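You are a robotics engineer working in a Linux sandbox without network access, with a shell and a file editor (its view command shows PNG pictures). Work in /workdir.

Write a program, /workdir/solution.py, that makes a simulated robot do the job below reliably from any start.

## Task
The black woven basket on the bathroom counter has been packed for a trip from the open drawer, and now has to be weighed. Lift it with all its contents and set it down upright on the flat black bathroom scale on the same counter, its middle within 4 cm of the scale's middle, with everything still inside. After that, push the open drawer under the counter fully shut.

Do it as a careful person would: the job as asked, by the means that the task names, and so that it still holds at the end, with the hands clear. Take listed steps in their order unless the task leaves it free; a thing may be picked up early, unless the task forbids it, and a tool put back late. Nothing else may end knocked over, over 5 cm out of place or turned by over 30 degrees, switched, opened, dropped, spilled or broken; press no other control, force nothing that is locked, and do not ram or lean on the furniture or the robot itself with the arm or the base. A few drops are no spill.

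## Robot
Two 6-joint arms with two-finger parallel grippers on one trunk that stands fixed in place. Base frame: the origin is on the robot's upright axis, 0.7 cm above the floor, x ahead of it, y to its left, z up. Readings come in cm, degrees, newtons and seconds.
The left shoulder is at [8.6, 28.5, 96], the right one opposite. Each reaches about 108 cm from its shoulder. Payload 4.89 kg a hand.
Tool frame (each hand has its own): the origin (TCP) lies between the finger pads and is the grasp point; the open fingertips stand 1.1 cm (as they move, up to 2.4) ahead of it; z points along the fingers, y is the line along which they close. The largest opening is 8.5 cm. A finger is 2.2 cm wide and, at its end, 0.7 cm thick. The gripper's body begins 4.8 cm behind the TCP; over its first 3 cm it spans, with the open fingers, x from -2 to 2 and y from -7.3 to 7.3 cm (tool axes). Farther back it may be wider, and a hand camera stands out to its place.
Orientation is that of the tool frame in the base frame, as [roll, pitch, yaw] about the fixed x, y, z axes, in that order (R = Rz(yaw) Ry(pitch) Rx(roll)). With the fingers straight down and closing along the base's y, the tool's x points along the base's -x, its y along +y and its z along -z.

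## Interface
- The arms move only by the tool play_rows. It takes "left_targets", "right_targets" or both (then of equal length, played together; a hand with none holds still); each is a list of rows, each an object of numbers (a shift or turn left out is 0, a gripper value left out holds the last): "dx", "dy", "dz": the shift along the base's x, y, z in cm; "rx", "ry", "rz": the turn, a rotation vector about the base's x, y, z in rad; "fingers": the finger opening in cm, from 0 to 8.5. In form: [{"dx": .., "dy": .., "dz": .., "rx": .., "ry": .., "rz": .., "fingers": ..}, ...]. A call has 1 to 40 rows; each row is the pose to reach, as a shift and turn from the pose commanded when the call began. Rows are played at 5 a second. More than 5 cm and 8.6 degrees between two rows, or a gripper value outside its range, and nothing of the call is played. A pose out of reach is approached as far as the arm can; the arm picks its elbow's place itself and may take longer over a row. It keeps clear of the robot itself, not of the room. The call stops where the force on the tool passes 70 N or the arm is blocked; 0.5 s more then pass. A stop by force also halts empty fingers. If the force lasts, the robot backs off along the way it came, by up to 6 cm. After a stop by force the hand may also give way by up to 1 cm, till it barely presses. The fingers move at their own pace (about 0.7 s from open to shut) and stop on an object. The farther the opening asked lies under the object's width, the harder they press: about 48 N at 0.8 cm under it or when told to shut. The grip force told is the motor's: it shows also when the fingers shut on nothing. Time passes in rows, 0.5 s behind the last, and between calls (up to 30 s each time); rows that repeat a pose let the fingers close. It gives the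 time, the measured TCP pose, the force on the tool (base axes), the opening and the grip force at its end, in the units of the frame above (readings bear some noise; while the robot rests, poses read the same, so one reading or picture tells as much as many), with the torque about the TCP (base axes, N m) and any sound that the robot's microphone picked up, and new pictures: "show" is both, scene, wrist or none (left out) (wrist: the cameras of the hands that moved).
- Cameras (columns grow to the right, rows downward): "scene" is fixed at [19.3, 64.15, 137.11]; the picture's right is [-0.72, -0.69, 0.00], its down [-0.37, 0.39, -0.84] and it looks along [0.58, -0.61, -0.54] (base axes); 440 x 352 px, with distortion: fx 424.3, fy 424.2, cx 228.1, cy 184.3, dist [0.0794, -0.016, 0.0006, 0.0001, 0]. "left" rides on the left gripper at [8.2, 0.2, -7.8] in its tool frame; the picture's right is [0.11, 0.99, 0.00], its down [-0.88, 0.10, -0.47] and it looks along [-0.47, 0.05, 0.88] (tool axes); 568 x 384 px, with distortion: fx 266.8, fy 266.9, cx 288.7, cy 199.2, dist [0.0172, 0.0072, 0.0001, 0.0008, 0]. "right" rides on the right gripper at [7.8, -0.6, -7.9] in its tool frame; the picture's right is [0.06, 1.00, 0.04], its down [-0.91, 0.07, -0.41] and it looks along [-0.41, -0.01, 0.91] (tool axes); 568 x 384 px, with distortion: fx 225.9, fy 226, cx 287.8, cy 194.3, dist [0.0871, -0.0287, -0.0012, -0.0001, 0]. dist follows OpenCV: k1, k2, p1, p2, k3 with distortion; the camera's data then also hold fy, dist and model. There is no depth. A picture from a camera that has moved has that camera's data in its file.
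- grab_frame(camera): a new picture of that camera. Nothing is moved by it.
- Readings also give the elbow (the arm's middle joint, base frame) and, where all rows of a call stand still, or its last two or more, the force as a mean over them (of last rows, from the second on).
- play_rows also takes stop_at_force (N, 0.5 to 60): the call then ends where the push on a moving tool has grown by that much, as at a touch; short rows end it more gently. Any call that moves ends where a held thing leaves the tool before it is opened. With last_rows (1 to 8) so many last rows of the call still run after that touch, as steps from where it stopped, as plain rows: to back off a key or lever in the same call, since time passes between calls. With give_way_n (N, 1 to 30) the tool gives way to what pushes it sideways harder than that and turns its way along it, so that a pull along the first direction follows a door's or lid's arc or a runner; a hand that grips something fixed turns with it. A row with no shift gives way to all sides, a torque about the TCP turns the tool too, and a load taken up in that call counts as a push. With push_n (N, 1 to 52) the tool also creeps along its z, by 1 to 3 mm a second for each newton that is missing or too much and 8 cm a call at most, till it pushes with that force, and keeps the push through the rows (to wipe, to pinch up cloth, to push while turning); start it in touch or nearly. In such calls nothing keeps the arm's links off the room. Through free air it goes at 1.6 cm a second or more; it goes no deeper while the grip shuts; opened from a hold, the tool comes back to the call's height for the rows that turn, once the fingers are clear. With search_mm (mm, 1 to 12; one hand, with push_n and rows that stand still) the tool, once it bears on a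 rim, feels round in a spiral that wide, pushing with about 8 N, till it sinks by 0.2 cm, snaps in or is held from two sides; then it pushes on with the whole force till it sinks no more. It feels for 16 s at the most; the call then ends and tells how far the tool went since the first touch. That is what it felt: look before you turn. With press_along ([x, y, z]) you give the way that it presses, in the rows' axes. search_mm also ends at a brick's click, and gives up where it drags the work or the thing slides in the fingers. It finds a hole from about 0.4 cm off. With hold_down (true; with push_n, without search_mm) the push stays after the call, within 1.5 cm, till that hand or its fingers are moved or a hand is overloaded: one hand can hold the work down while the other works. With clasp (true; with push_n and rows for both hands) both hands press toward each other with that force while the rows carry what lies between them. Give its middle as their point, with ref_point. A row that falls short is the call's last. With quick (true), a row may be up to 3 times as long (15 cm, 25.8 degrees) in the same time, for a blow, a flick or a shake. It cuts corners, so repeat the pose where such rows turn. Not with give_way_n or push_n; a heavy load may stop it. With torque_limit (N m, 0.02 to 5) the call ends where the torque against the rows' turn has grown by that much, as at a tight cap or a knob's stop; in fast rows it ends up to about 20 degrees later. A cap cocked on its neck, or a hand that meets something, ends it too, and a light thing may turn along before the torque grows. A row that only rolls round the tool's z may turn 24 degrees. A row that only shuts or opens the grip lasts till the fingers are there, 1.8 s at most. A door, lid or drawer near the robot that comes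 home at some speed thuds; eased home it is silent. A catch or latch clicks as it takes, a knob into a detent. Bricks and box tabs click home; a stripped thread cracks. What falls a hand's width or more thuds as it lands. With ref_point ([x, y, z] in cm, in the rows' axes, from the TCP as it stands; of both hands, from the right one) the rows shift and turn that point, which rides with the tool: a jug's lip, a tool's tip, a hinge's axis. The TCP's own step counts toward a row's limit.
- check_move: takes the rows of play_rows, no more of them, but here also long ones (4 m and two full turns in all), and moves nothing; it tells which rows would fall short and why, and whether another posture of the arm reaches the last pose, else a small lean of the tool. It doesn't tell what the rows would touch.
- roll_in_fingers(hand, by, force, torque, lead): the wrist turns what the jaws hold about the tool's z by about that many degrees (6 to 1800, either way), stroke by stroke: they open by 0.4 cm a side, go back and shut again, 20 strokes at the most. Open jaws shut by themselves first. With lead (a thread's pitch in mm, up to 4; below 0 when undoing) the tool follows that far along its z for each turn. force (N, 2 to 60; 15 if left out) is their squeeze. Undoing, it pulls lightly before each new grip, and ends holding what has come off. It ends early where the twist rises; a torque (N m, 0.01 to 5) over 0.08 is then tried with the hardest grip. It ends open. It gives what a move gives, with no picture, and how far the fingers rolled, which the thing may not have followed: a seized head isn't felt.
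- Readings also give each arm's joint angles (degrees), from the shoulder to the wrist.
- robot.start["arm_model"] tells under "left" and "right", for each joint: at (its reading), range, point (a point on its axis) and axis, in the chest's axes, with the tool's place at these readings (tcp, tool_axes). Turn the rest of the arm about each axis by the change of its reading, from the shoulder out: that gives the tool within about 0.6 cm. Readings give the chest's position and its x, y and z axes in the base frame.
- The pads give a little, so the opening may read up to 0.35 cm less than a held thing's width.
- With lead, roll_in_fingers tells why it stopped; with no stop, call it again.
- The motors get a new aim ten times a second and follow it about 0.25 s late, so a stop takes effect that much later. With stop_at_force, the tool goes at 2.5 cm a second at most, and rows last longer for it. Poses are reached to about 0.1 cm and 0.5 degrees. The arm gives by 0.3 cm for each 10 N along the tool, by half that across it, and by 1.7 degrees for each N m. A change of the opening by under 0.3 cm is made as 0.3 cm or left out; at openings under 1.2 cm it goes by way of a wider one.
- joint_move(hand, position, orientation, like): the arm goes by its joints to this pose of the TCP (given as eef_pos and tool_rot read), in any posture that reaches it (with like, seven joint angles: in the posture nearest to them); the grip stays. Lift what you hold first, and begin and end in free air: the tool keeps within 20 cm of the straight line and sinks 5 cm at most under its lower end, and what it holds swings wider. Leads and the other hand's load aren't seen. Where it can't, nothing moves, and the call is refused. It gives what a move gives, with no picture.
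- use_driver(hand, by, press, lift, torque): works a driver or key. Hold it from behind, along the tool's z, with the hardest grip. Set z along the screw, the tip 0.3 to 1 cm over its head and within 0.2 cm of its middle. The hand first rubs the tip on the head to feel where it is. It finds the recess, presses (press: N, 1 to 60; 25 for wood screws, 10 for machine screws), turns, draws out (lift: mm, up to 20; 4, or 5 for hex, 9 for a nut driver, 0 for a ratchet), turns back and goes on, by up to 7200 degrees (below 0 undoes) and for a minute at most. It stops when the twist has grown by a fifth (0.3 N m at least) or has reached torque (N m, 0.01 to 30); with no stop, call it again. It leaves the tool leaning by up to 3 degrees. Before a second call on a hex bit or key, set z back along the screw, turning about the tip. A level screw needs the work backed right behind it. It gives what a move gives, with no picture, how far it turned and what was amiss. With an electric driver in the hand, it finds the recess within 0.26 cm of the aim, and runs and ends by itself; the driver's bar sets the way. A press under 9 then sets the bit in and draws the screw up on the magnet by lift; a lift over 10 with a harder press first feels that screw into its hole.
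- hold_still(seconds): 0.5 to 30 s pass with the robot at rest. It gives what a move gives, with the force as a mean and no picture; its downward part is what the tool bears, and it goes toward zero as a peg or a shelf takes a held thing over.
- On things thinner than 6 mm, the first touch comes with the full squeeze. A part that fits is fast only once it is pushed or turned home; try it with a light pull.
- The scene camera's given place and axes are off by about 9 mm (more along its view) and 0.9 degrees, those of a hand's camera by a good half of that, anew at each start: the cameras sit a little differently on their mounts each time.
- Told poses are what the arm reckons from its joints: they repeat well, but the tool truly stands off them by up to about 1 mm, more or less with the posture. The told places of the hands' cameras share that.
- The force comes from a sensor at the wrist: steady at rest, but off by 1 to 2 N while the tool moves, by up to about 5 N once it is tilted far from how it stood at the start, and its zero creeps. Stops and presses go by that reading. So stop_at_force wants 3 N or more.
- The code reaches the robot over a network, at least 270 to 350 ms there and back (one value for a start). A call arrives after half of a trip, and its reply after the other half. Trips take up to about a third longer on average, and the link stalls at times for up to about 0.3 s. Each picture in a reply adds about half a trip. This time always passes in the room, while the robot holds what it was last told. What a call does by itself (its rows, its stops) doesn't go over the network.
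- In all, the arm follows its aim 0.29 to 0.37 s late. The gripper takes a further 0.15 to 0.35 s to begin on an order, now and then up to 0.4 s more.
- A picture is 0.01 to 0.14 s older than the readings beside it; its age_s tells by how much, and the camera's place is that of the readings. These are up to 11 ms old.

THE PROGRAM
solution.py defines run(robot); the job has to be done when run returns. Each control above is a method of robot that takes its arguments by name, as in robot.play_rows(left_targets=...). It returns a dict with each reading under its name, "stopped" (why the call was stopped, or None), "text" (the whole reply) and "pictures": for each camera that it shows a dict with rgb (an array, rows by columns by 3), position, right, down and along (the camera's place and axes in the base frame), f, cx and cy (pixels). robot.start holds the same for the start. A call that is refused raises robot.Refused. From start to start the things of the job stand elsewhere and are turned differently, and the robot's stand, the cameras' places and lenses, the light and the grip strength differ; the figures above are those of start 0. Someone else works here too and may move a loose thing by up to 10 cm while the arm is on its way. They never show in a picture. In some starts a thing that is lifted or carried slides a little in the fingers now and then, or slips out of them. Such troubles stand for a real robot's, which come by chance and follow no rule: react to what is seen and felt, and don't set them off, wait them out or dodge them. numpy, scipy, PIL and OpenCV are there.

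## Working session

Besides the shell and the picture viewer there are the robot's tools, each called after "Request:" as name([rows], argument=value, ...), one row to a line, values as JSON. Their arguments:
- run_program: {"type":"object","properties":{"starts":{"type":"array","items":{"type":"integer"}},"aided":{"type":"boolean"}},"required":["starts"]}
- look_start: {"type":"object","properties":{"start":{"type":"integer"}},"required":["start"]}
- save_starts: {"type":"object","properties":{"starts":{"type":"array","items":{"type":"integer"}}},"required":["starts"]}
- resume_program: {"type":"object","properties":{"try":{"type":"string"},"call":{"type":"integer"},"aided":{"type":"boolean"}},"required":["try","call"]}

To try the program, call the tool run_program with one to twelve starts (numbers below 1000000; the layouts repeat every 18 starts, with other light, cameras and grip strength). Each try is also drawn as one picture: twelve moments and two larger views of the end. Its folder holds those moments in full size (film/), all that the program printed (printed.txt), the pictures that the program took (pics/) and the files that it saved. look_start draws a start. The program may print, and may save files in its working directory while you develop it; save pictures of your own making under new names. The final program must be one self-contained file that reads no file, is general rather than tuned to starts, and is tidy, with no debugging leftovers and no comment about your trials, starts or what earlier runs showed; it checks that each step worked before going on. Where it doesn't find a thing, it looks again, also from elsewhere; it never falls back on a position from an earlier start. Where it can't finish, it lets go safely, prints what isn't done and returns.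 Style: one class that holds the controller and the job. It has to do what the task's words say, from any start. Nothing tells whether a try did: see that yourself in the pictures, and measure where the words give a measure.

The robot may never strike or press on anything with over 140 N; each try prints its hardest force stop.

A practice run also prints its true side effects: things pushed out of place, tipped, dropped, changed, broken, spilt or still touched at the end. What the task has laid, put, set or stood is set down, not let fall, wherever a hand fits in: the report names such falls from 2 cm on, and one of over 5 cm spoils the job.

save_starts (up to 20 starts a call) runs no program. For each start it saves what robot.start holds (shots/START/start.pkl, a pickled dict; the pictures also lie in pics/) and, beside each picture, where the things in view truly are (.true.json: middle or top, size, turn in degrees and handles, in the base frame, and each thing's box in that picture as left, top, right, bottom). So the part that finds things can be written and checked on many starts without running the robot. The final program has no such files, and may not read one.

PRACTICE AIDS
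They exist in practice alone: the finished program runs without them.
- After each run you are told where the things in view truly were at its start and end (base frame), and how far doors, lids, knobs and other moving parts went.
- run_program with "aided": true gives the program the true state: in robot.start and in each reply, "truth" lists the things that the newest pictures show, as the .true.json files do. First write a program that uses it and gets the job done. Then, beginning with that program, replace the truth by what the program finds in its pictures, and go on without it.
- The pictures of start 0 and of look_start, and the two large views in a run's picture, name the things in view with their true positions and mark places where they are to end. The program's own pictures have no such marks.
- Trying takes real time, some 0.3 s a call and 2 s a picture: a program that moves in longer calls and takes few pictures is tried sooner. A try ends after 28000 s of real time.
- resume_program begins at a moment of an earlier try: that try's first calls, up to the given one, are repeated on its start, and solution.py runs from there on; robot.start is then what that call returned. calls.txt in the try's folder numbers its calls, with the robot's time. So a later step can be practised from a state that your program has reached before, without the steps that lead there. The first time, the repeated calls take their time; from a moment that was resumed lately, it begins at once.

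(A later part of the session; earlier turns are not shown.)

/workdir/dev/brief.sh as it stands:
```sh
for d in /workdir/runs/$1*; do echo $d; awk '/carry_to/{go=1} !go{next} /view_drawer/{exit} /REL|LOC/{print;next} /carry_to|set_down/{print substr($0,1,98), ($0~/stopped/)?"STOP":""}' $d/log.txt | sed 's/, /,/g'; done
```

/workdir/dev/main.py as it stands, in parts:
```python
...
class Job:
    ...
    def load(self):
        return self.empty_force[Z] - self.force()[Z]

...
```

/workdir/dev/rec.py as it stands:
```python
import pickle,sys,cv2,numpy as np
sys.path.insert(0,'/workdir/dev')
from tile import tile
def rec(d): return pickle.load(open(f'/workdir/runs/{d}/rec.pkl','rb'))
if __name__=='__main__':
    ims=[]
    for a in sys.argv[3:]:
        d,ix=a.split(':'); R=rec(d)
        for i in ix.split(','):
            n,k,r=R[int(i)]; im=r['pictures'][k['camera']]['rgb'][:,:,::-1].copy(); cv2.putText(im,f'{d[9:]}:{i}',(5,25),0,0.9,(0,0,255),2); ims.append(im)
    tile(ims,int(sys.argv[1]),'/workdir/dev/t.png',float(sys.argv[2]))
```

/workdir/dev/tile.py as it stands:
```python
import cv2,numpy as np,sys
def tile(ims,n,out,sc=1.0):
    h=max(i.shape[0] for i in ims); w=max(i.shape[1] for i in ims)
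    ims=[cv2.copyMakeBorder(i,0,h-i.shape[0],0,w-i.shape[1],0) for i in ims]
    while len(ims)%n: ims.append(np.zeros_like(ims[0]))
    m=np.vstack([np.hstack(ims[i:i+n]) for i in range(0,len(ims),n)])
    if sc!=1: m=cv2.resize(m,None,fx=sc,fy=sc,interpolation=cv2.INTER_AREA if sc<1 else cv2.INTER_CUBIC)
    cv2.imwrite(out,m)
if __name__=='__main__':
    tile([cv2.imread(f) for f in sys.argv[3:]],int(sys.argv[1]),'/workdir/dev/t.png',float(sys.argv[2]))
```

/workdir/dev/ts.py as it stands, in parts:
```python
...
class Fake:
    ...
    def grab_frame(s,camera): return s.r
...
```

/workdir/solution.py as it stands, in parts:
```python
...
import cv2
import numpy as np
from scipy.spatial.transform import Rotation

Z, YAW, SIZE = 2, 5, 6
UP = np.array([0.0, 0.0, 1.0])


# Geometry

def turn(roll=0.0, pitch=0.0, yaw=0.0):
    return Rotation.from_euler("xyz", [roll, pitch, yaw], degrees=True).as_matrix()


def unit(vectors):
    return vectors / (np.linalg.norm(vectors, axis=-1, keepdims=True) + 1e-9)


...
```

Request:
run_program(starts=[200,201,202,203,204,205,206,207,208,209,210,211])

```text
start 200: the program ran to its end; ended at 135 s after 53 calls; force stops 0; side effects: none; picture: runs/028_start200/film.png
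truly, at the start (base frame, cm): black woven basket middle [76.0, -17.3, 91.4], turned -176.0 degrees; bathroom scale pan top [82.3, 21.5, 86.9], turned -88.0 degrees; top far right counter drawer middle [76.0, 19.0, 63.7], slid to 10.28 (shut 0.0, open 39.1); vapor rub box middle [75.3, -24.2, 94.7], turned -168.0 degrees; blotting papers box middle [75.5, -12.2, 91.7], turned -90.0 degrees; hairbrush middle [78.8, -12.1, 94.8], turned 88.0 degrees; heat patches box middle [75.7, -13.2, 87.6], turned -86.0 degrees; cotton balls box middle [76.5, -24.1, 88.6], turned -176.0 degrees; room spray can middle [72.4, -41.4, 96.7], turned -93.0 degrees; body mist can middle [81.9, -41.1, 95.7], turned -108.0 degrees; bathroom scale middle [80.5, 21.4, 85.7], turned -88.0 degrees
truly, at the end (base frame, cm): black woven basket middle [82.1, 21.3, 93.9], turned -180.0 degrees; top far right counter drawer middle [86.3, 19.4, 63.7], slid to -0.0 (shut 0.0, open 39.1); room spray can middle [72.4, -41.4, 96.7], turned -93.0 degrees; bathroom scale middle [80.5, 21.4, 85.7], turned -88.0 degrees; tanning mousse can middle [73.5, -57.5, 94.8], turned -118.0 degrees; body mist can middle [81.9, -41.1, 95.7], turned -108.0 degrees; cotton balls box middle [82.4, 14.3, 91.0], turned 179.0 degrees; heat patches box middle [82.5, 25.1, 90.0], turned -91.0 degrees; vapor rub box middle [81.1, 14.3, 97.2], turned -173.0 degrees; blotting papers box middle [82.6, 26.0, 94.1], turned -96.0 degrees; left arm of the red reading glasses middle [78.3, -50.6, 86.8], turned to 0.0 degrees (shut 0.0, open 80.0)
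truly, parts that move: top far right counter drawer slides from 0 (shut) to 391 (open) mm: 102.8 at the start, -0 to 102.8 on the way, -0 at the end; left arm of the red reading glasses turns from 0 (shut) to 80 (open) degrees: 0 at the start, 0 to 0 on the way, 0 at the end; soap dispenser pump slides from 0 (shut) to 13 (open) mm: -0 at the start, -0 to -0 on the way, -0 at the end; right arm of the red reading glasses turns from 0 (shut) to 80 (open) degrees: 0 at the start, 0 to 0 on the way, 0 at the end; pin tin lid turns from 0 (shut) to 110 (open) degrees: -0 at the start, -0 to -0 on the way, -0 at the end; middle far right counter drawer slides from 0 (shut) to 391 (open) mm: 0 at the start, 0 to 0 on the way, 0 at the end
The basket stands on the scale and the drawer is shut.

start 201: the program ran to its end; ended at 128 s after 52 calls; force stops 0; side effects: none; picture: runs/028_start201/film.png
truly, at the start (base frame, cm): black woven basket middle [73.2, -16.0, 82.9], turned -177.0 degrees; bathroom scale pan top [78.8, 20.7, 78.7], turned -88.0 degrees; top far right counter drawer middle [72.7, 16.9, 57.5], slid to 9.43 (shut 0.0, open 35.8); vapor rub box middle [72.4, -22.2, 85.9], turned -169.0 degrees; hairbrush middle [75.8, -11.2, 86.0], turned 87.0 degrees; blotting papers box middle [72.7, -11.3, 83.1], turned -91.0 degrees; cotton balls box middle [73.5, -22.2, 80.3], turned -177.0 degrees; room spray can middle [70.1, -38.6, 87.7], turned -92.0 degrees; body mist can middle [78.9, -38.2, 86.8], turned -107.0 degrees; heat patches box middle [73.0, -12.2, 79.3], turned -87.0 degrees; scent refill can middle [91.8, -34.1, 87.2], turned -102.0 degrees; left arm of the red reading glasses middle [75.6, -47.0, 78.6], turned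 to 0.0 degrees (shut 0.0, open 80.0); tanning mousse can middle [71.2, -53.3, 86.0], turned -117.0 degrees; soap dispenser pump middle [101.8, -9.1, 91.4], slid to -0.0 (shut 0.0, open 1.2); bathroom scale middle [77.1, 20.6, 77.6], turned -88.0 degrees; right arm of the red reading glasses middle [87.4, -48.9, 78.6], turned to 0.0 degrees (shut 0.0, open 80.0)
truly, at the end (base frame, cm): black woven basket middle [77.7, 20.5, 85.1], turned -178.0 degrees; top far right counter drawer middle [82.1, 17.3, 57.5], slid to 0.0 (shut 0.0, open 35.8); bathroom scale middle [77.1, 20.6, 77.6], turned -88.0 degrees; cotton balls box middle [77.9, 14.3, 82.5], turned -178.0 degrees; heat patches box middle [77.6, 24.3, 81.6], turned -88.0 degrees; vapor rub box middle [76.8, 14.3, 88.2], turned -170.0 degrees; blotting papers box middle [77.4, 25.2, 85.3], turned -92.0 degrees; nail brush middle [81.1, 18.0, 54.0], turned -89.0 degrees; room spray can middle [70.1, -38.6, 87.7], turned -92.0 degrees; pin tin lid middle [80.3, 27.0, 54.0], turned to -0.0 degrees (shut 0.0, open 110.0); pumice stone middle [82.3, 7.0, 54.0], turned -79.0 degrees; hairbrush middle [80.4, 25.2, 88.3], turned 86.0 degrees; tanning mousse can middle [71.2, -53.3, 86.0], turned -117.0 degrees; body mist can middle [78.9, -38.2, 86.8], turned -107.0 degrees
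truly, parts that move: top far right counter drawer slides from 0 (shut) to 358 (open) mm: 94.3 at the start, 0 to 94.3 on the way, 0 at the end; left arm of the red reading glasses turns from 0 (shut) to 80 (open) degrees: 0 at the start, 0 to 0 on the way, 0 at the end; soap dispenser pump slides from 0 (shut) to 12 (open) mm: -0 at the start, -0 to -0 on the way, -0 at the end; right arm of the red reading glasses turns from 0 (shut) to 80 (open) degrees: 0 at the start, 0 to 0 on the way, 0 at the end; pin tin lid turns from 0 (shut) to 110 (open) degrees: -0 at the start, -0 to -0 on the way, -0 at the end; pin tin lid turns from 0 (shut) to 110 (open) degrees: -0 at the start, -0 to -0 on the way, -0 at the end; pin tin lid turns from 0 (shut) to 110 (open) degrees: -0 at the start, -0 to -0 on the way, -0 at the end; pin tin lid turns from 0 (shut) to 110 (open) degrees: -0 at the start, -0 to -0 on the way, -0 at the end
The basket stands on the scale and the drawer is shut.

start 202: the program ran to its end; ended at 122 s after 49 calls; force stops 0; side effects: none; picture: runs/028_start202/film.png
truly, at the start (base frame, cm): black woven basket middle [73.9, -8.2, 92.1], turned -173.0 degrees; bathroom scale pan top [81.3, 28.3, 87.6], turned -82.0 degrees; top far right counter drawer middle [72.5, 27.9, 64.3], slid to 10.32 (shut 0.0, open 39.2); tanning mousse can middle [74.1, -48.9, 95.5], turned -115.0 degrees; room spray can middle [72.2, -32.9, 97.4], turned -90.0 degrees
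truly, at the end (base frame, cm): black woven basket middle [80.6, 28.1, 94.5], turned -173.0 degrees; top far right counter drawer middle [82.7, 28.8, 64.3], slid to -0.0 (shut 0.0, open 39.2); room spray can middle [72.2, -32.9, 97.4], turned -90.0 degrees; tanning mousse can middle [74.1, -48.9, 95.5], turned -115.0 degrees; bathroom scale middle [79.4, 28.0, 86.3], turned -82.0 degrees; body mist can middle [81.7, -32.1, 96.4], turned -105.0 degrees; heat patches box middle [80.1, 32.2, 90.7], turned -83.0 degrees; cotton balls box middle [81.5, 21.4, 91.7], turned -173.0 degrees; blotting papers box middle [79.8, 33.2, 94.8], turned -87.0 degrees; vapor rub box middle [80.2, 21.2, 97.9], turned -165.0 degrees; left arm of the red reading glasses middle [78.6, -41.8, 87.5], turned to 0.0 degrees (shut 0.0, open 80.0)
truly, parts that move: top far right counter drawer slides from 0 (shut) to 392 (open) mm: 103.2 at the start, -0 to 103.2 on the way, -0 at the end; soap dispenser pump slides from 0 (shut) to 13 (open) mm: -0 at the start, -0 to -0 on the way, -0 at the end; left arm of the red reading glasses turns from 0 (shut) to 80 (open) degrees: 0 at the start, 0 to 0 on the way, 0 at the end; right arm of the red reading glasses turns from 0 (shut) to 80 (open) degrees: 0 at the start, 0 to 0 on the way, 0 at the end; pin tin lid turns from 0 (shut) to 110 (open) degrees: -0 at the start, -0 to -0 on the way, -0 at the end; pin tin lid turns from 0 (shut) to 110 (open) degrees: -0 at the start, -0 to -0 on the way, -0 at the end; pin tin lid turns from 0 (shut) to 110 (open) degrees: -0 at the start, -0 to -0 on the way, -0 at the end; pin tin lid turns from 0 (shut) to 110 (open) degrees: -0 at the start, -0 to -0 on the way, -0 at the end
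The basket stands on the scale and the drawer is shut.

start 203: the program ran to its end; ended at 132 s after 53 calls; force stops 0; side effects: none; picture: runs/028_start203/film.png
truly, at the start (base frame, cm): black woven basket middle [77.9, -24.9, 92.4], turned 177.0 degrees; bathroom scale pan top [91.5, 9.3, 87.9], turned -104.0 degrees; top far right counter drawer middle [82.7, 12.5, 64.6], slid to 10.35 (shut 0.0, open 39.3); vapor rub box middle [76.3, -31.7, 95.8], turned -175.0 degrees; blotting papers box middle [77.9, -19.8, 92.7], turned -97.0 degrees; hairbrush middle [81.2, -20.0, 95.9], turned 81.0 degrees; heat patches box middle [78.1, -20.8, 88.6], turned -93.0 degrees; cotton balls box middle [77.6, -31.8, 89.6], turned 177.0 degrees; room spray can middle [71.7, -47.5, 97.8], turned -100.0 degrees; body mist can middle [81.3, -48.4, 96.7], turned -115.0 degrees
truly, at the end (base frame, cm): black woven basket middle [91.1, 9.5, 94.9], turned 166.0 degrees; top far right counter drawer middle [93.0, 11.6, 64.6], slid to -0.0 (shut 0.0, open 39.3); room spray can middle [71.7, -47.5, 97.8], turned -100.0 degrees; body mist can middle [81.3, -48.4, 96.7], turned -115.0 degrees; tanning mousse can middle [70.8, -63.7, 95.9], turned -125.0 degrees; bathroom scale middle [89.7, 9.8, 86.7], turned -104.0 degrees; cotton balls box middle [89.4, 2.9, 92.1], turned 166.0 degrees; heat patches box middle [92.1, 13.5, 91.0], turned -104.0 degrees; nail brush middle [91.9, 12.4, 60.8], turned -97.0 degrees; vapor rub box middle [88.1, 3.2, 98.3], turned 174.0 degrees; left arm of the red reading glasses middle [76.5, -57.5, 87.8], turned to 0.0 degrees (shut 0.0, open 80.0); pin tin lid middle [92.5, 22.3, 60.8], turned to -0.0 degrees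 (shut 0.0, open 110.0); blotting papers box middle [92.2, 14.6, 95.2], turned -108.0 degrees
truly, parts that move: top far right counter drawer slides from 0 (shut) to 393 (open) mm: 103.5 at the start, -0 to 103.9 on the way, -0 at the end; left arm of the red reading glasses turns from 0 (shut) to 80 (open) degrees: 0 at the start, 0 to 0 on the way, 0 at the end; soap dispenser pump slides from 0 (shut) to 13 (open) mm: -0 at the start, -0 to -0 on the way, -0 at the end; right arm of the red reading glasses turns from 0 (shut) to 80 (open) degrees: 0 at the start, 0 to 0 on the way, 0 at the end; pin tin lid turns from 0 (shut) to 110 (open) degrees: -0 at the start, -0 to -0 on the way, -0 at the end; pin tin lid turns from 0 (shut) to 110 (open) degrees: -0 at the start, -0 to -0 on the way, -0 at the end; pin tin lid turns from 0 (shut) to 110 (open) degrees: -0 at the start, -0 to -0 on the way, -0 at the end; pin tin lid turns from 0 (shut) to 110 (open) degrees: -0 at the start, -0 to -0 on the way, -0 at the end
The basket stands on the scale and the drawer is shut.

start 204: the program ran to its end; ended at 180 s after 73 calls; force stops 0; side effects: none; picture: runs/028_start204/film.png
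truly, at the start (base frame, cm): black woven basket middle [74.2, -17.8, 81.3], turned -180.0 degrees; bathroom scale pan top [84.7, 33.8, 77.3], turned -83.0 degrees; top far right counter drawer middle [75.4, 14.7, 56.4], slid to 9.25 (shut 0.0, open 35.2); vapor rub box middle [73.2, -23.9, 84.3], turned -172.0 degrees; blotting papers box middle [74.0, -13.2, 81.5], turned -94.0 degrees; hairbrush middle [77.0, -13.2, 84.4], turned 84.0 degrees; heat patches box middle [74.2, -14.1, 77.8], turned -90.0 degrees; cotton balls box middle [74.3, -23.9, 78.7], turned -180.0 degrees; room spray can middle [71.9, -39.7, 86.1], turned -93.0 degrees; bathroom scale middle [83.0, 33.6, 76.2], turned -83.0 degrees; body mist can middle [80.5, -39.5, 85.1], turned -108.0 degrees; soaking bowl middle [76.1, 70.3, 78.1], turned -178.0 degrees; basin stopper middle [88.7, -4.5, 76.2], turned -121.0 degrees
truly, at the end (base frame, cm): black woven basket middle [84.5, 33.5, 83.5], turned -175.0 degrees; top far right counter drawer middle [84.6, 15.0, 56.4], slid to -0.0 (shut 0.0, open 35.2); nail brush middle [83.6, 15.6, 53.0], turned -90.0 degrees; pin tin lid middle [83.0, 24.4, 53.0], turned to -0.0 degrees (shut 0.0, open 110.0); pumice stone middle [84.1, 4.8, 53.0], turned -78.0 degrees; bathroom scale middle [83.0, 33.6, 76.2], turned -83.0 degrees; room spray can middle [71.9, -39.7, 86.1], turned -93.0 degrees; cotton balls box middle [85.3, 27.4, 81.0], turned -175.0 degrees
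truly, parts that move: top far right counter drawer slides from 0 (shut) to 352 (open) mm: 92.5 at the start, -0 to 92.5 on the way, -0 at the end; left arm of the red reading glasses turns from 0 (shut) to 80 (open) degrees: 0 at the start, 0 to 0 on the way, 0 at the end; right arm of the red reading glasses turns from 0 (shut) to 80 (open) degrees: 0 at the start, 0 to 0 on the way, 0 at the end; soap dispenser pump slides from 0 (shut) to 12 (open) mm: -0 at the start, -0 to -0 on the way, -0 at the end; ultrasonic cleaner start button slides from 0 (shut) to 3 (open) mm: -0 at the start, -0 to -0 on the way, -0 at the end; pin tin lid turns from 0 (shut) to 110 (open) degrees: -0 at the start, -0 to -0 on the way, -0 at the end; pin tin lid turns from 0 (shut) to 110 (open) degrees: -0 at the start, -0 to -0 on the way, -0 at the end; pin tin lid turns from 0 (shut) to 110 (open) degrees: -0 at the start, -0 to -0 on the way, -0 at the end
The basket stands on the scale and the drawer is shut.

start 205: the program ran to its end; ended at 126 s after 49 calls; force stops 0; side effects: none; picture: runs/028_start205/film.png
truly, at the start (base frame, cm): black woven basket middle [82.7, -9.6, 90.2], turned -177.0 degrees; bathroom scale pan top [95.0, 29.9, 85.7], turned -97.0 degrees; top far right counter drawer middle [80.9, 26.1, 62.6], slid to 10.26 (shut 0.0, open 39.0)
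truly, at the end (base frame, cm): black woven basket middle [93.3, 29.5, 92.7], turned 171.0 degrees; top far right counter drawer middle [91.1, 27.0, 62.6], slid to 0.0 (shut 0.0, open 39.0); room spray can middle [80.4, -34.3, 95.5], turned -90.0 degrees; tanning mousse can middle [82.3, -50.3, 93.6], turned -115.0 degrees; nail brush middle [89.9, 27.7, 58.9], turned -87.0 degrees; pin tin lid middle [88.7, 37.4, 58.8], turned to -0.0 degrees (shut 0.0, open 110.0); pumice stone middle [90.8, 15.7, 58.9], turned -68.0 degrees; bathroom scale middle [93.2, 30.1, 84.5], turned -97.0 degrees; cotton balls box middle [92.2, 22.8, 89.8], turned 171.0 degrees
truly, parts that move: top far right counter drawer slides from 0 (shut) to 390 (open) mm: 102.6 at the start, 0 to 103.1 on the way, 0 at the end; left arm of the red reading glasses turns from 0 (shut) to 80 (open) degrees: 0 at the start, 0 to 0 on the way, 0 at the end; right arm of the red reading glasses turns from 0 (shut) to 80 (open) degrees: 0 at the start, 0 to 0 on the way, 0 at the end; soap dispenser pump slides from 0 (shut) to 13 (open) mm: -0 at the start, -0 to -0 on the way, -0 at the end; pin tin lid turns from 0 (shut) to 110 (open) degrees: -0 at the start, -0 to -0 on the way, -0 at the end; pin tin lid turns from 0 (shut) to 110 (open) degrees: -0 at the start, -0 to -0 on the way, -0 at the end; middle far right counter drawer slides from 0 (shut) to 390 (open) mm: 0 at the start, 0 to 0 on the way, 0 at the end; pin tin lid turns from 0 (shut) to 110 (open) degrees: -0 at the start, -0 to -0 on the way, -0 at the end
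The basket stands on the scale and the drawer is shut.

start 206: the program ran to its end; ended at 134 s after 53 calls; force stops 0; side effects: none; picture: runs/028_start206/film.png
truly, at the start (base frame, cm): black woven basket middle [76.6, -17.6, 81.8], turned -180.0 degrees; bathroom scale pan top [86.1, 23.8, 77.8], turned -102.0 degrees; top far right counter drawer middle [77.8, 14.5, 56.8], slid to 9.31 (shut 0.0, open 35.4); vapor rub box middle [75.5, -23.8, 84.8], turned -172.0 degrees; blotting papers box middle [76.4, -13.0, 82.0], turned -94.0 degrees; hairbrush middle [79.4, -13.1, 84.9], turned 84.0 degrees; heat patches box middle [76.6, -13.9, 78.3], turned -90.0 degrees; cotton balls box middle [76.6, -23.8, 79.3], turned -180.0 degrees; bathroom scale middle [84.4, 24.2, 76.6], turned -102.0 degrees; room spray can middle [72.8, -40.1, 86.6], turned -95.0 degrees; body mist can middle [81.5, -40.1, 85.7], turned -110.0 degrees
truly, at the end (base frame, cm): black woven basket middle [85.0, 23.9, 84.0], turned 167.0 degrees; top far right counter drawer middle [87.2, 14.5, 56.8], slid to -0.0 (shut 0.0, open 35.4); cotton balls box middle [83.6, 17.9, 81.5], turned 167.0 degrees; bathroom scale middle [84.4, 24.2, 76.6], turned -102.0 degrees; vapor rub box middle [82.4, 18.1, 87.1], turned 175.0 degrees; nail brush middle [86.1, 15.2, 53.4], turned -92.0 degrees; pumice stone middle [85.3, 5.1, 53.4], turned -91.0 degrees; heat patches box middle [85.9, 27.5, 80.6], turned -103.0 degrees; pin tin lid middle [85.8, 24.1, 53.4], turned to -0.0 degrees (shut 0.0, open 110.0); blotting papers box middle [85.9, 28.5, 84.3], turned -107.0 degrees; room spray can middle [72.8, -40.1, 86.6], turned -95.0 degrees
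truly, parts that move: top far right counter drawer slides from 0 (shut) to 354 (open) mm: 93.1 at the start, 0 to 93.1 on the way, -0 at the end; left arm of the red reading glasses turns from 0 (shut) to 80 (open) degrees: 0 at the start, 0 to 0 on the way, 0 at the end; right arm of the red reading glasses turns from 0 (shut) to 80 (open) degrees: 0 at the start, 0 to 0 on the way, 0 at the end; pin tin lid turns from 0 (shut) to 110 (open) degrees: -0 at the start, -0 to -0 on the way, -0 at the end; soap dispenser pump slides from 0 (shut) to 12 (open) mm: -0 at the start, -0 to -0 on the way, -0 at the end; pin tin lid turns from 0 (shut) to 110 (open) degrees: -0 at the start, -0 to -0 on the way, -0 at the end; pin tin lid turns from 0 (shut) to 110 (open) degrees: -0 at the start, -0 to -0 on the way, -0 at the end; middle far right counter drawer slides from 0 (shut) to 354 (open) mm: 0 at the start, 0 to 0 on the way, 0 at the end
The basket stands on the scale and the drawer is shut.

start 207: the program ran to its end; ended at 130 s after 49 calls; force stops 0; side effects: none; picture: runs/028_start207/film.png
truly, at the start (base frame, cm): black woven basket middle [74.4, -29.6, 92.4], turned 178.0 degrees; bathroom scale pan top [90.0, 14.2, 87.8], turned -115.0 degrees; top far right counter drawer middle [79.7, 7.7, 64.2], slid to 10.47 (shut 0.0, open 39.8); blotting papers box middle [74.4, -24.3, 92.7], turned -96.0 degrees; hairbrush middle [77.8, -24.6, 95.9], turned 82.0 degrees; vapor rub box middle [72.9, -36.4, 95.8], turned -174.0 degrees; heat patches box middle [74.6, -25.4, 88.5], turned -92.0 degrees; cotton balls box middle [74.1, -36.5, 89.5], turned 178.0 degrees; room spray can middle [68.1, -52.9, 97.8], turned -100.0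 degrees
truly, at the end (base frame, cm): black woven basket middle [88.7, 14.4, 94.9], turned 154.0 degrees; top far right counter drawer middle [90.1, 6.7, 64.2], slid to -0.0 (shut 0.0, open 39.8); room spray can middle [68.1, -52.9, 97.8], turned -100.0 degrees; body mist can middle [77.8, -53.9, 96.7], turned -115.0 degrees; cotton balls box middle [85.7, 8.2, 92.0], turned 154.0 degrees; tanning mousse can middle [67.0, -69.3, 95.9], turned -125.0 degrees; bathroom scale middle [88.3, 15.0, 86.6], turned -115.0 degrees; vapor rub box middle [84.5, 8.7, 98.3], turned 162.0 degrees; nail brush middle [89.0, 7.6, 60.4], turned -98.0 degrees; left arm of the red reading glasses middle [72.8, -63.0, 87.7], turned to 0.0 degrees (shut 0.0, open 80.0); heat patches box middle [90.5, 18.2, 91.0], turned -116.0 degrees
truly, parts that move: top far right counter drawer slides from 0 (shut) to 398 (open) mm: 104.7 at the start, -0 to 104.7 on the way, -0 at the end; soap dispenser pump slides from 0 (shut) to 14 (open) mm: -0 at the start, -0 to -0 on the way, -0 at the end; left arm of the red reading glasses turns from 0 (shut) to 80 (open) degrees: 0 at the start, 0 to 0 on the way, 0 at the end; right arm of the red reading glasses turns from 0 (shut) to 80 (open) degrees: 0 at the start, 0 to 0 on the way, 0 at the end; pin tin lid turns from 0 (shut) to 110 (open) degrees: -0 at the start, -0 to -0 on the way, -0 at the end; pin tin lid turns from 0 (shut) to 110 (open) degrees: -0 at the start, -0 to -0 on the way, -0 at the end; pin tin lid turns from 0 (shut) to 110 (open) degrees: -0 at the start, -0 to -0 on the way, -0 at the end; pin tin lid turns from 0 (shut) to 110 (open) degrees: -0 at the start, -0 to -0 on the way, -0 at the end
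The basket stands on the scale and the drawer is shut.

start 208: the program ran to its end; ended at 140 s after 52 calls; force stops 0; side effects: none; picture: runs/028_start208/film.png
truly, at the start (base frame, cm): black woven basket middle [72.3, -21.9, 85.5], turned -179.0 degrees; bathroom scale pan top [80.6, 30.6, 81.3], turned -102.0 degrees; top far right counter drawer middle [72.4, 12.9, 59.5], slid to 9.67 (shut 0.0, open 36.8); hairbrush middle [75.1, -17.1, 88.7], turned 85.0 degrees; blotting papers box middle [72.0, -17.0, 85.7], turned -93.0 degrees; vapor rub box middle [71.3, -28.3, 88.6], turned -171.0 degrees; heat patches box middle [72.2, -18.0, 81.9], turned -89.0 degrees; bathroom scale middle [78.9, 30.9, 80.1], turned -102.0 degrees; cotton balls box middle [72.4, -28.2, 82.8], turned -179.0 degrees; room spray can middle [69.1, -44.0, 90.5], turned -93.0 degrees
truly, at the end (base frame, cm): black woven basket middle [80.2, 30.6, 87.8], turned 168.0 degrees; top far right counter drawer middle [82.1, 13.2, 59.5], slid to -0.0 (shut 0.0, open 36.8); room spray can middle [69.1, -44.0, 90.5], turned -93.0 degrees; cotton balls box middle [79.0, 24.4, 85.2], turned 168.0 degrees; nail brush middle [81.0, 13.9, 56.0], turned -90.0 degrees; pumice stone middle [80.5, 3.4, 56.0], turned -90.0 degrees; body mist can middle [78.1, -43.8, 89.5], turned -108.0 degrees; bathroom scale middle [78.9, 30.9, 80.1], turned -102.0 degrees; vapor rub box middle [77.8, 24.6, 91.0], turned 176.0 degrees; pin tin lid middle [80.3, 23.1, 55.9], turned to -0.0 degrees (shut 0.0, open 110.0); tanning mousse can middle [70.2, -59.1, 88.7], turned -118.0 degrees
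truly, parts that move: top far right counter drawer slides from 0 (shut) to 368 (open) mm: 96.7 at the start, -0 to 96.7 on the way, -0 at the end; soap dispenser pump slides from 0 (shut) to 13 (open) mm: -0 at the start, -0 to -0 on the way, -0 at the end; left arm of the red reading glasses turns from 0 (shut) to 80 (open) degrees: 0 at the start, 0 to 0 on the way, 0 at the end; right arm of the red reading glasses turns from 0 (shut) to 80 (open) degrees: 0 at the start, 0 to 0 on the way, 0 at the end; pin tin lid turns from 0 (shut) to 110 (open) degrees: -0 at the start, -0 to -0 on the way, -0 at the end; pin tin lid turns from 0 (shut) to 110 (open) degrees: -0 at the start, -0 to -0 on the way, -0 at the end; pin tin lid turns from 0 (shut) to 110 (open) degrees: -0 at the start, -0 to -0 on the way, -0 at the end; middle far right counter drawer slides from 0 (shut) to 368 (open) mm: 0 at the start, 0 to 0 on the way, 0 at the end
The basket stands on the scale and the drawer is shut.

start 209: the program ran to its end; ended at 125 s after 52 calls; force stops 0; side effects: red hairbrush was pushed out of place; picture: runs/028_start209/film.png
truly, at the start (base frame, cm): black woven basket middle [68.4, -27.0, 81.3], turned 176.0 degrees; bathroom scale pan top [79.6, 14.2, 77.3], turned -93.0 degrees; top far right counter drawer middle [71.3, 6.2, 56.5], slid to 9.21 (shut 0.0, open 35.0); vapor rub box middle [66.9, -33.0, 84.3], turned -176.0 degrees; hairbrush middle [71.5, -22.7, 84.4], turned 80.0 degrees; blotting papers box middle [68.6, -22.4, 81.5], turned -98.0 degrees; heat patches box middle [68.7, -23.3, 77.8], turned -94.0 degrees; cotton balls box middle [68.0, -33.1, 78.7], turned 176.0 degrees; room spray can middle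 [63.3, -47.4, 86.0], turned -98.0 degrees; body mist can middle [71.9, -48.0, 85.1], turned -113.0 degrees; bathroom scale middle [77.9, 14.3, 76.2], turned -93.0 degrees; scent refill can middle [84.8, -45.2, 85.6], turned -108.0 degrees; soaking bowl middle [76.6, 61.2, 78.1], turned 177.0 degrees; left arm of the red reading glasses middle [67.8, -56.1, 77.2], turned to 0.0 degrees (shut 0.0, open 80.0); soap dispenser pump middle [98.6, -13.9, 89.6], slid to -0.0 (shut 0.0, open 1.2); basin stopper middle [90.8, -14.7, 76.3], turned -148.0 degrees
truly, at the end (base frame, cm): black woven basket middle [79.9, 14.1, 83.5], turned 176.0 degrees; top far right counter drawer middle [80.4, 5.7, 56.5], slid to -0.0 (shut 0.0, open 35.0); bathroom scale middle [77.9, 14.3, 76.2], turned -93.0 degrees; hairbrush middle [74.5, 17.9, 86.6], turned 82.0 degrees; cotton balls box middle [79.6, 8.0, 80.9], turned 176.0 degrees; vapor rub box middle [78.4, 8.0, 86.5], turned -176.0 degrees; nail brush middle [79.4, 6.5, 53.1], turned -95.0 degrees; room spray can middle [63.3, -47.4, 86.0], turned -98.0 degrees; heat patches box middle [80.2, 17.7, 80.0], turned -94.0 degrees; blotting papers box middle [78.9, 18.1, 83.7], turned -104.0 degrees; pumice stone middle [78.5, -4.6, 53.1], turned -91.0 degrees; pin tin lid middle [79.6, 15.2, 53.1], turned to -0.0 degrees (shut 0.0, open 110.0); body mist can middle [71.9, -48.0, 85.1], turned -113.0 degrees
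truly, parts that move: top far right counter drawer slides from 0 (shut) to 350 (open) mm: 92.1 at the start, -0 to 92.1 on the way, -0 at the end; left arm of the red reading glasses turns from 0 (shut) to 80 (open) degrees: 0 at the start, 0 to 0 on the way, 0 at the end; soap dispenser pump slides from 0 (shut) to 12 (open) mm: -0 at the start, -0 to -0 on the way, -0 at the end; right arm of the red reading glasses turns from 0 (shut) to 80 (open) degrees: 0 at the start, 0 to 0 on the way, 0 at the end; pin tin lid turns from 0 (shut) to 110 (open) degrees: -0 at the start, -0 to -0 on the way, -0 at the end; pin tin lid turns from 0 (shut) to 110 (open) degrees: -0 at the start, -0 to -0 on the way, -0 at the end; pin tin lid turns from 0 (shut) to 110 (open) degrees: -0 at the start, -0 to -0 on the way, -0 at the end; pin tin lid turns from 0 (shut) to 110 (open) degrees: -0 at the start, -0 to -0 on the way, -0 at the end
The basket stands on the scale and the drawer is shut.

start 210: the program ran to its end; ended at 164 s after 70 calls; force stops 0; side effects: red hairbrush was pushed out of place; chest rub was pushed out of place; picture: runs/028_start210/film.png
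truly, at the start (base frame, cm): black woven basket middle [77.0, -13.9, 86.2], turned -178.0 degrees; bathroom scale pan top [87.2, 20.2, 81.9], turned -89.0 degrees; top far right counter drawer middle [78.6, 19.9, 59.9], slid to 9.75 (shut 0.0, open 37.0); vapor rub box middle [76.1, -20.4, 89.3], turned -170.0 degrees; room spray can middle [74.3, -37.3, 91.2], turned -94.0 degrees; blotting papers box middle [76.6, -9.1, 86.4], turned -92.0 degrees; hairbrush middle [79.7, -9.0, 89.4], turned 86.0 degrees; cotton balls box middle [77.2, -20.3, 83.5], turned -178.0 degrees; bathroom scale middle [85.5, 20.1, 80.7], turned -89.0 degrees; heat patches box middle [76.8, -10.0, 82.5], turned -88.0 degrees; body mist can middle [83.4, -37.2, 90.2], turned -109.0 degrees; tanning mousse can middle [75.1, -52.5, 89.4], turned -119.0 degrees
truly, at the end (base frame, cm): black woven basket middle [86.0, 20.0, 88.5], turned 180.0 degrees; top far right counter drawer middle [88.4, 20.1, 59.9], slid to -0.0 (shut 0.0, open 37.0); bathroom scale middle [85.5, 20.1, 80.7], turned -89.0 degrees; heat patches box middle [85.9, 23.6, 84.8], turned -90.0 degrees; room spray can middle [74.3, -37.3, 91.2], turned -94.0 degrees; cotton balls box middle [86.0, 12.6, 85.8], turned 178.0 degrees; blotting papers box middle [85.7, 24.5, 88.7], turned -94.0 degrees; vapor rub box middle [84.8, 11.2, 91.7], turned -179.0 degrees; tanning mousse can middle [75.1, -52.5, 89.4], turned -119.0 degrees; body mist can middle [83.4, -37.2, 90.2], turned -109.0 degrees
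truly, parts that move: top far right counter drawer slides from 0 (shut) to 370 (open) mm: 97.5 at the start, 0 to 97.5 on the way, -0 at the end; left arm of the red reading glasses turns from 0 (shut) to 80 (open) degrees: 0 at the start, 0 to 0 on the way, 0 at the end; right arm of the red reading glasses turns from 0 (shut) to 80 (open) degrees: 0 at the start, 0 to 0 on the way, 0 at the end; soap dispenser pump slides from 0 (shut) to 13 (open) mm: -0 at the start, -0 to -0 on the way, -0 at the end; pin tin lid turns from 0 (shut) to 110 (open) degrees: -0 at the start, -0 to -0 on the way, -0 at the end; pin tin lid turns from 0 (shut) to 110 (open) degrees: -0 at the start, -0 to -0 on the way, -0 at the end; pin tin lid turns from 0 (shut) to 110 (open) degrees: -0 at the start, -0 to -0 on the way, -0 at the end; pin tin lid turns from 0 (shut) to 110 (open) degrees: -0 at the start, -0 to -0 on the way, -0 at the end
The basket stands on the scale and the drawer is shut.

start 211: the program ran to its end; ended at 122 s after 48 calls; force stops 0; side effects: none; picture: runs/028_start211/film.png
truly, at the start (base frame, cm): black woven basket middle [75.9, -18.9, 95.5], turned -180.0 degrees; bathroom scale pan top [82.3, 23.6, 90.9], turned -86.0 degrees; top far right counter drawer middle [76.4, 20.3, 66.8], slid to 10.66 (shut 0.0, open 40.5); vapor rub box middle [74.6, -26.0, 99.0], turned -172.0 degrees; blotting papers box middle [75.6, -13.6, 95.8], turned -94.0 degrees; hairbrush middle [79.1, -13.7, 99.1], turned 84.0 degrees; heat patches box middle [75.9, -14.7, 91.5], turned -90.0 degrees
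truly, at the end (base frame, cm): black woven basket middle [80.8, 23.5, 98.1], turned -176.0 degrees; top far right counter drawer middle [87.1, 20.7, 66.8], slid to -0.0 (shut 0.0, open 40.5); room spray can middle [73.1, -42.4, 101.0], turned -93.0 degrees; tanning mousse can middle [74.3, -59.1, 99.1], turned -118.0 degrees; bathroom scale middle [80.4, 23.5, 89.6], turned -86.0 degrees; body mist can middle [83.0, -42.1, 99.9], turned -108.0 degrees; heat patches box middle [80.4, 27.8, 94.1], turned -86.0 degrees; cotton balls box middle [81.2, 16.5, 95.1], turned -176.0 degrees; blotting papers box middle [80.1, 28.9, 98.3], turned -90.0 degrees; vapor rub box middle [79.9, 16.4, 101.5], turned -168.0 degrees; left arm of the red reading glasses middle [79.2, -52.0, 90.8], turned to 0.0 degrees (shut 0.0, open 80.0)
truly, parts that move: top far right counter drawer slides from 0 (shut) to 405 (open) mm: 106.6 at the start, -0 to 106.6 on the way, -0 at the end; left arm of the red reading glasses turns from 0 (shut) to 80 (open) degrees: 0 at the start, 0 to 0 on the way, 0 at the end; soap dispenser pump slides from 0 (shut) to 14 (open) mm: -0 at the start, -0 to -0 on the way, -0 at the end; right arm of the red reading glasses turns from 0 (shut) to 80 (open) degrees: 0 at the start, 0 to 0 on the way, 0 at the end; pin tin lid turns from 0 (shut) to 110 (open) degrees: -0 at the start, -0 to -0 on the way, -0 at the end; pin tin lid turns from 0 (shut) to 110 (open) degrees: -0 at the start, -0 to -0 on the way, -0 at the end; pin tin lid turns from 0 (shut) to 110 (open) degrees: -0 at the start, -0 to -0 on the way, -0 at the end; pin tin lid turns from 0 (shut) to 110 (open) degrees: -0 at the start, -0 to -0 on the way, -0 at the end
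The basket stands on the scale and the drawer is shut.
```

```bash
cd /workdir && for s in 209 210; do echo == $s; awk '/view_drawer/{exit} /grip_basket/{p=1} p' runs/028_start$s/log.txt | sed 's/, /,/g' | awk '/LOC basket/{print substr($0,1,70);next} /LOC|inspect/{next} {print $1,$2,$3,$4,$5,$6,$7,$8,($0~/stopped/)?substr($0,index($0,"stopped")+11,7):"",($0~/heard/)?substr($0,index($0,"heard"),60):""}'; done; python3 - <<'EOF'
import pickle
for s in (209,210):
    R=pickle.load(open(f'/workdir/runs/028_start{s}/rec.pkl','rb')); print(' '.join('%d%s'%(i,r[1]['camera'][0]) for i,r in enumerate(R[:50]) if r[0]=='grab_frame'))
EOF
```

```text
== 209
12 grip_basket 19.8 [57.57,-26.26,95.24] [-0.7,1.3,-0.5] [-0.18,-0.13,0.03] 5.04 0.0  
14 grip_basket 24.5 [59.27,-26.26,87.99] [-0.9,1.2,-0.3] [-0.18,-0.13,0.02] 5.04 0.0  
15 grip_basket 26.4 [59.27,-26.26,88.0] [-0.9,1.3,-0.4] [-0.18,-0.14,0.02] 2.64 0.1  
16 grip_basket 30.1 [60.1,-26.45,84.94] [-0.9,1.5,0.4] [-0.18,-0.18,0.01] 2.67 0.6 row 14  
18 grip_basket 32.5 [59.93,-26.38,84.97] [-1.1,2.0,-0.3] [-0.2,0.22,0.16] 0.72 35.0  
19 carry_to_scale 35.1 [59.89,-26.39,85.89] [-0.2,1.1,-7.8] [-0.18,0.53,-0.02] 0.72 34.7  
20 carry_to_scale 53.4 [70.4,14.8,88.16] [-1.2,1.1,-7.8] [-0.18,0.38,0.04] 0.72 34.4  
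21 set_down_basket 55.2 [70.45,14.79,87.75] [-0.9,1.4,-5.9] [-0.11,0.36,0.0] 0.72 34.2 row 5 ( 
22 set_down_basket 57.0 [70.42,14.79,87.74] [-1.1,0.7,-0.7] [-0.05,0.27,0.03] 0.72 34.9  
23 release_basket 59.5 [70.35,14.75,87.79] [-1.2,0.9,0.4] [-0.15,-0.17,0.02] 2.61 0.2  
24 release_basket 65.1 [67.99,14.86,98.18] [-1.0,1.4,-1.2] [-0.22,-0.17,0.01] 2.61 0.0  
  LOC basket 1 [80.58,14.48,78.21,0.0,0.0,-4.51,0.94] sight 0.69 share
== 210
12 grip_basket 19.2 [64.62,-15.36,99.06] [1.0,-1.1,-0.9] [0.12,0.09,0.04] 5.03 0.0  
14 grip_basket 23.9 [66.23,-15.26,91.75] [-0.2,-1.4,-1.1] [0.15,-0.08,0.1] 5.03 0.1  
15 grip_basket 25.8 [66.22,-15.26,91.75] [-0.2,-1.2,-1.1] [0.13,-0.07,0.08] 2.64 0.1  
16 grip_basket 29.3 [67.04,-15.22,88.6] [-0.4,0.1,0.2] [0.03,-0.05,0.04] 2.64 0.1 row 14  
18 grip_basket 31.9 [66.98,-15.17,88.73] [1.9,-0.3,0.1] [-0.06,0.1,0.27] 0.71 81.6  
19 carry_to_scale 34.5 [66.92,-15.27,89.62] [-0.5,-0.4,-7.4] [-0.12,0.51,0.06] 0.71 81.5  
20 carry_to_scale 43.4 [71.85,2.71,92.16] [0.4,0.6,-4.3] [0.28,0.52,0.03] 0.77 82.0 row 21  
21 carry_to_scale 45.4 [72.01,2.78,92.47] [-0.7,-0.6,-3.6] [0.47,0.43,0.15] 0.77 82.0  
22 set_down_basket 46.9 [71.95,2.84,92.38] [1.1,-0.7,-2.8] [0.69,0.4,0.03] 0.71 81.4 row 3 ( 
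23 set_down_basket 48.8 [71.99,2.79,92.24] [-0.6,-2.2,0.6] [0.85,0.3,0.08] 0.71 81.1  
24 release_basket 51.2 [71.96,2.79,92.21] [0.0,-1.0,-0.6] [0.12,-0.04,0.06] 2.57 0.0  
25 release_basket 56.8 [69.42,2.59,102.83] [-0.2,-0.8,-1.3] [0.05,-0.08,0.07] 2.57 0.1  
  LOC basket 1 [81.45,3.28,81.1,9.69,-0.0,-0.59,1.0] sight 0.57 share 
33 grip_basket 67.8 [69.28,-0.47,100.67] [-0.5,-0.8,-0.1] [0.1,-0.07,0.05] 5.03 0.0  
35 grip_basket 72.8 [71.05,0.83,93.5] [0.0,-1.5,0.2] [0.21,0.0,0.06] 5.03 0.0  
36 grip_basket 74.6 [71.05,0.83,93.51] [-0.1,-1.2,0.3] [0.17,0.0,0.05] 2.64 0.1  
37 grip_basket 78.2 [71.79,1.26,90.37] [-1.0,-0.6,0.5] [0.11,-0.13,0.07] 2.64 0.1 row 14  
39 grip_basket 80.7 [71.76,1.24,90.52] [0.0,-1.3,1.6] [0.21,0.34,0.06] 0.71 81.8  
40 carry_to_scale 84.5 [71.72,2.84,91.96] [-0.4,-1.1,-7.6] [0.02,0.52,0.08] 0.71 81.4  
41 carry_to_scale 92.5 [76.39,18.95,92.04] [-0.4,-0.9,-7.2] [-0.01,0.53,0.07] 0.71 82.0  
42 set_down_basket 94.7 [76.37,18.86,91.07] [-0.1,-1.2,-6.2] [0.18,0.52,0.08] 0.71 82.3 row 7 ( 
43 set_down_basket 96.5 [76.38,18.9,91.03] [-0.3,-1.5,-0.4] [0.49,0.31,0.04] 0.71 81.6  
44 release_basket 99.2 [76.3,18.91,91.03] [-0.1,-0.8,-0.9] [0.09,-0.06,0.07] 2.64 0.0  
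45 release_basket 104.8 [73.87,18.77,101.54] [-0.5,-0.5,-1.0] [0.03,-0.11,0.08] 2.64 0.0  
  LOC basket 1 [85.72,19.58,81.33,0.0,0.0,-0.73,1.0] sight 0.68 share 
3l 4r 6l 7r 9r 10l 13r 17r 26r 27l 29l 30r 32l 34l 36l 38l
3l 4r 6l 7r 9r 10l 13r 17r 27r 28l 30l 31r 34r 38r 47r 48l
```

```bash
cd /workdir && python3 dev/rec.py 3 0.9 028_start209:10,17,27 028_start210:10,28,48
```

```text
(no output)
```

View /workdir/dev/t.png

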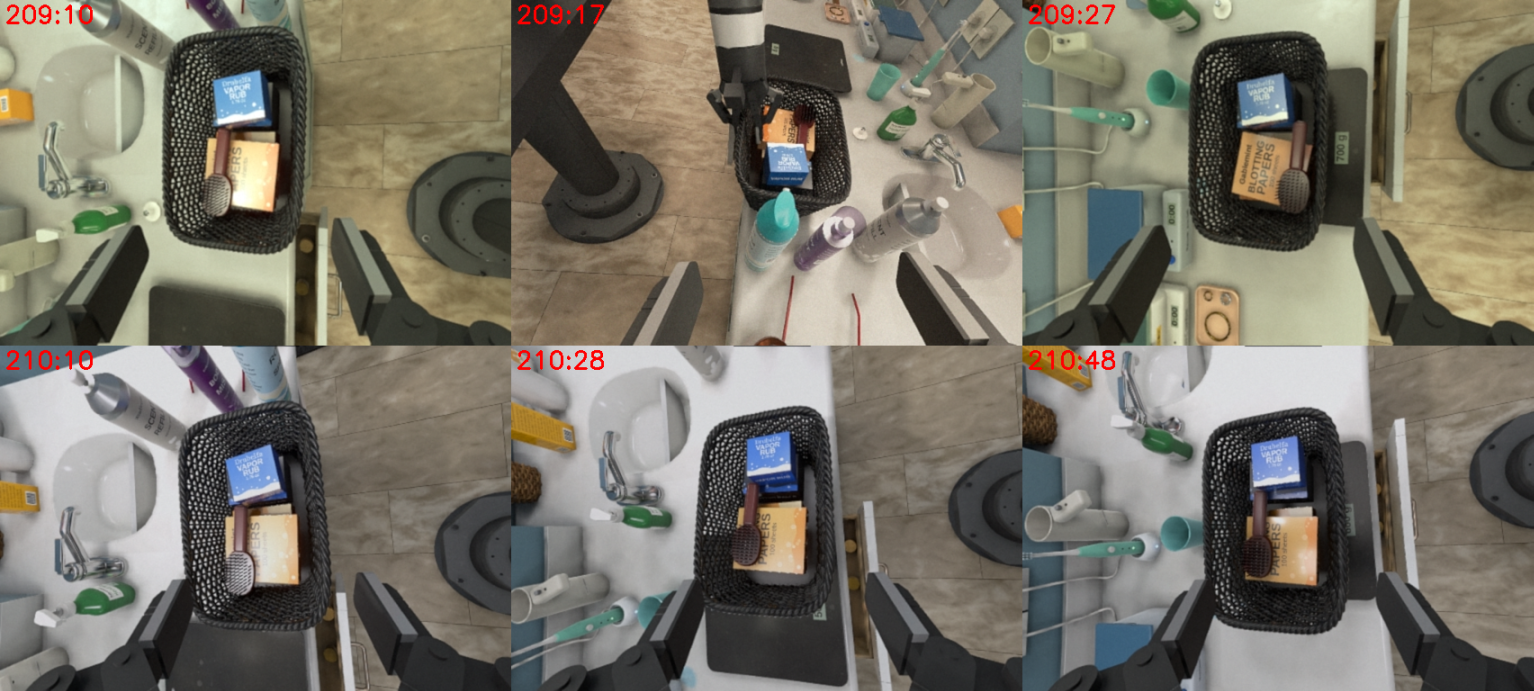

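View /workdir/runs/028_start209/film.png

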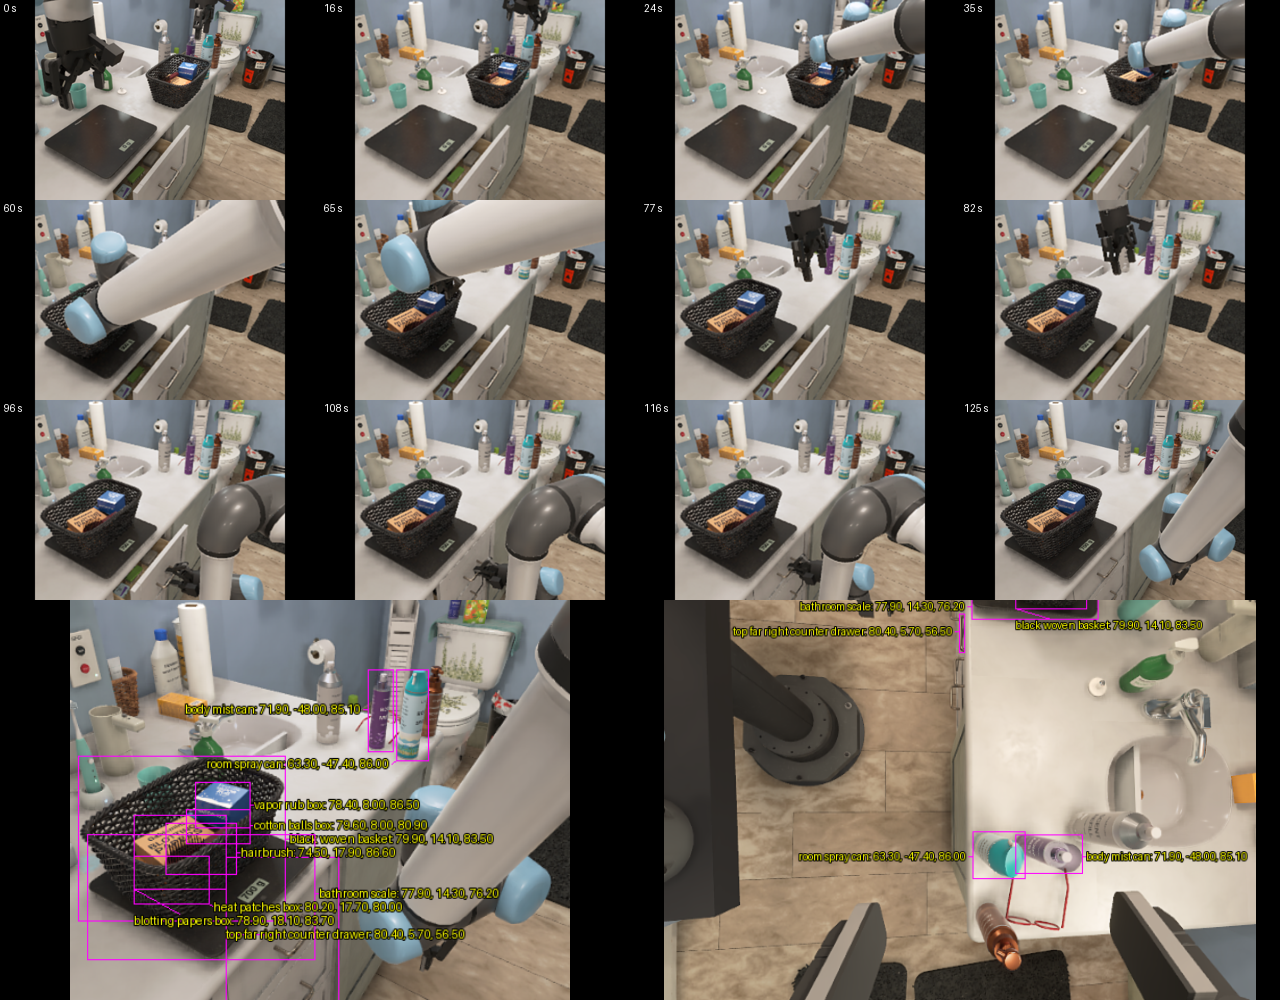

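```bash
cd /workdir && sed -n 17,22p runs/028_start209/calls.txt | cut -c1-100; python3 - <<'EOF'
import pickle
R=pickle.load(open('/workdir/runs/028_start209/rec.pkl','rb'))
calls=[R[i][1] for i in range(18,25)]
src='''
import numpy as np
from scipy.spatial.transform import Rotation as Ro
CALLS=%r
def show(robot,tag,r):
    t=robot.grab_frame(camera='right')['truth']; t=t['things'] if isinstance(t,dict) else t
    T={x['name']:x for x in t}; b=T['black woven basket']; Rb=Ro.from_euler('z',b['yaw']+180,degrees=True).as_matrix()
    s='%%s t%%.1f M%%s c%%s tilt%%s ft%%s|'%%(tag,r['time'],r['left_moment'],b['centre'],b['tilt'],b['foot_top_z'])
    for n in ['blotting papers box','hairbrush']:
        if n in T: s+=' %%s %%d %%d'%%((Rb.T@(np.array(T[n]['centre'])-b['centre'])).round(1).tolist(),(T[n]['yaw']-b['yaw'])%%360,T[n]['tilt'])
    print(s.replace(', ',','))
def run(robot):
    show(robot,'pre',robot.hold_still(seconds=0.5))
    for i,k in enumerate(CALLS):
        show(robot,str(18+i),robot.play_rows(**k))
'''%calls
open('/workdir/solution.py','w').write(src); open('/workdir/dev/rep209.py','w').write(src)
EOF
```

```text
17 30.4 s grab_frame
18 32.5 s play_rows
19 35.1 s play_rows
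20 53.4 s play_rows
21 55.2 s play_rows
22 57.0 s play_rows
```

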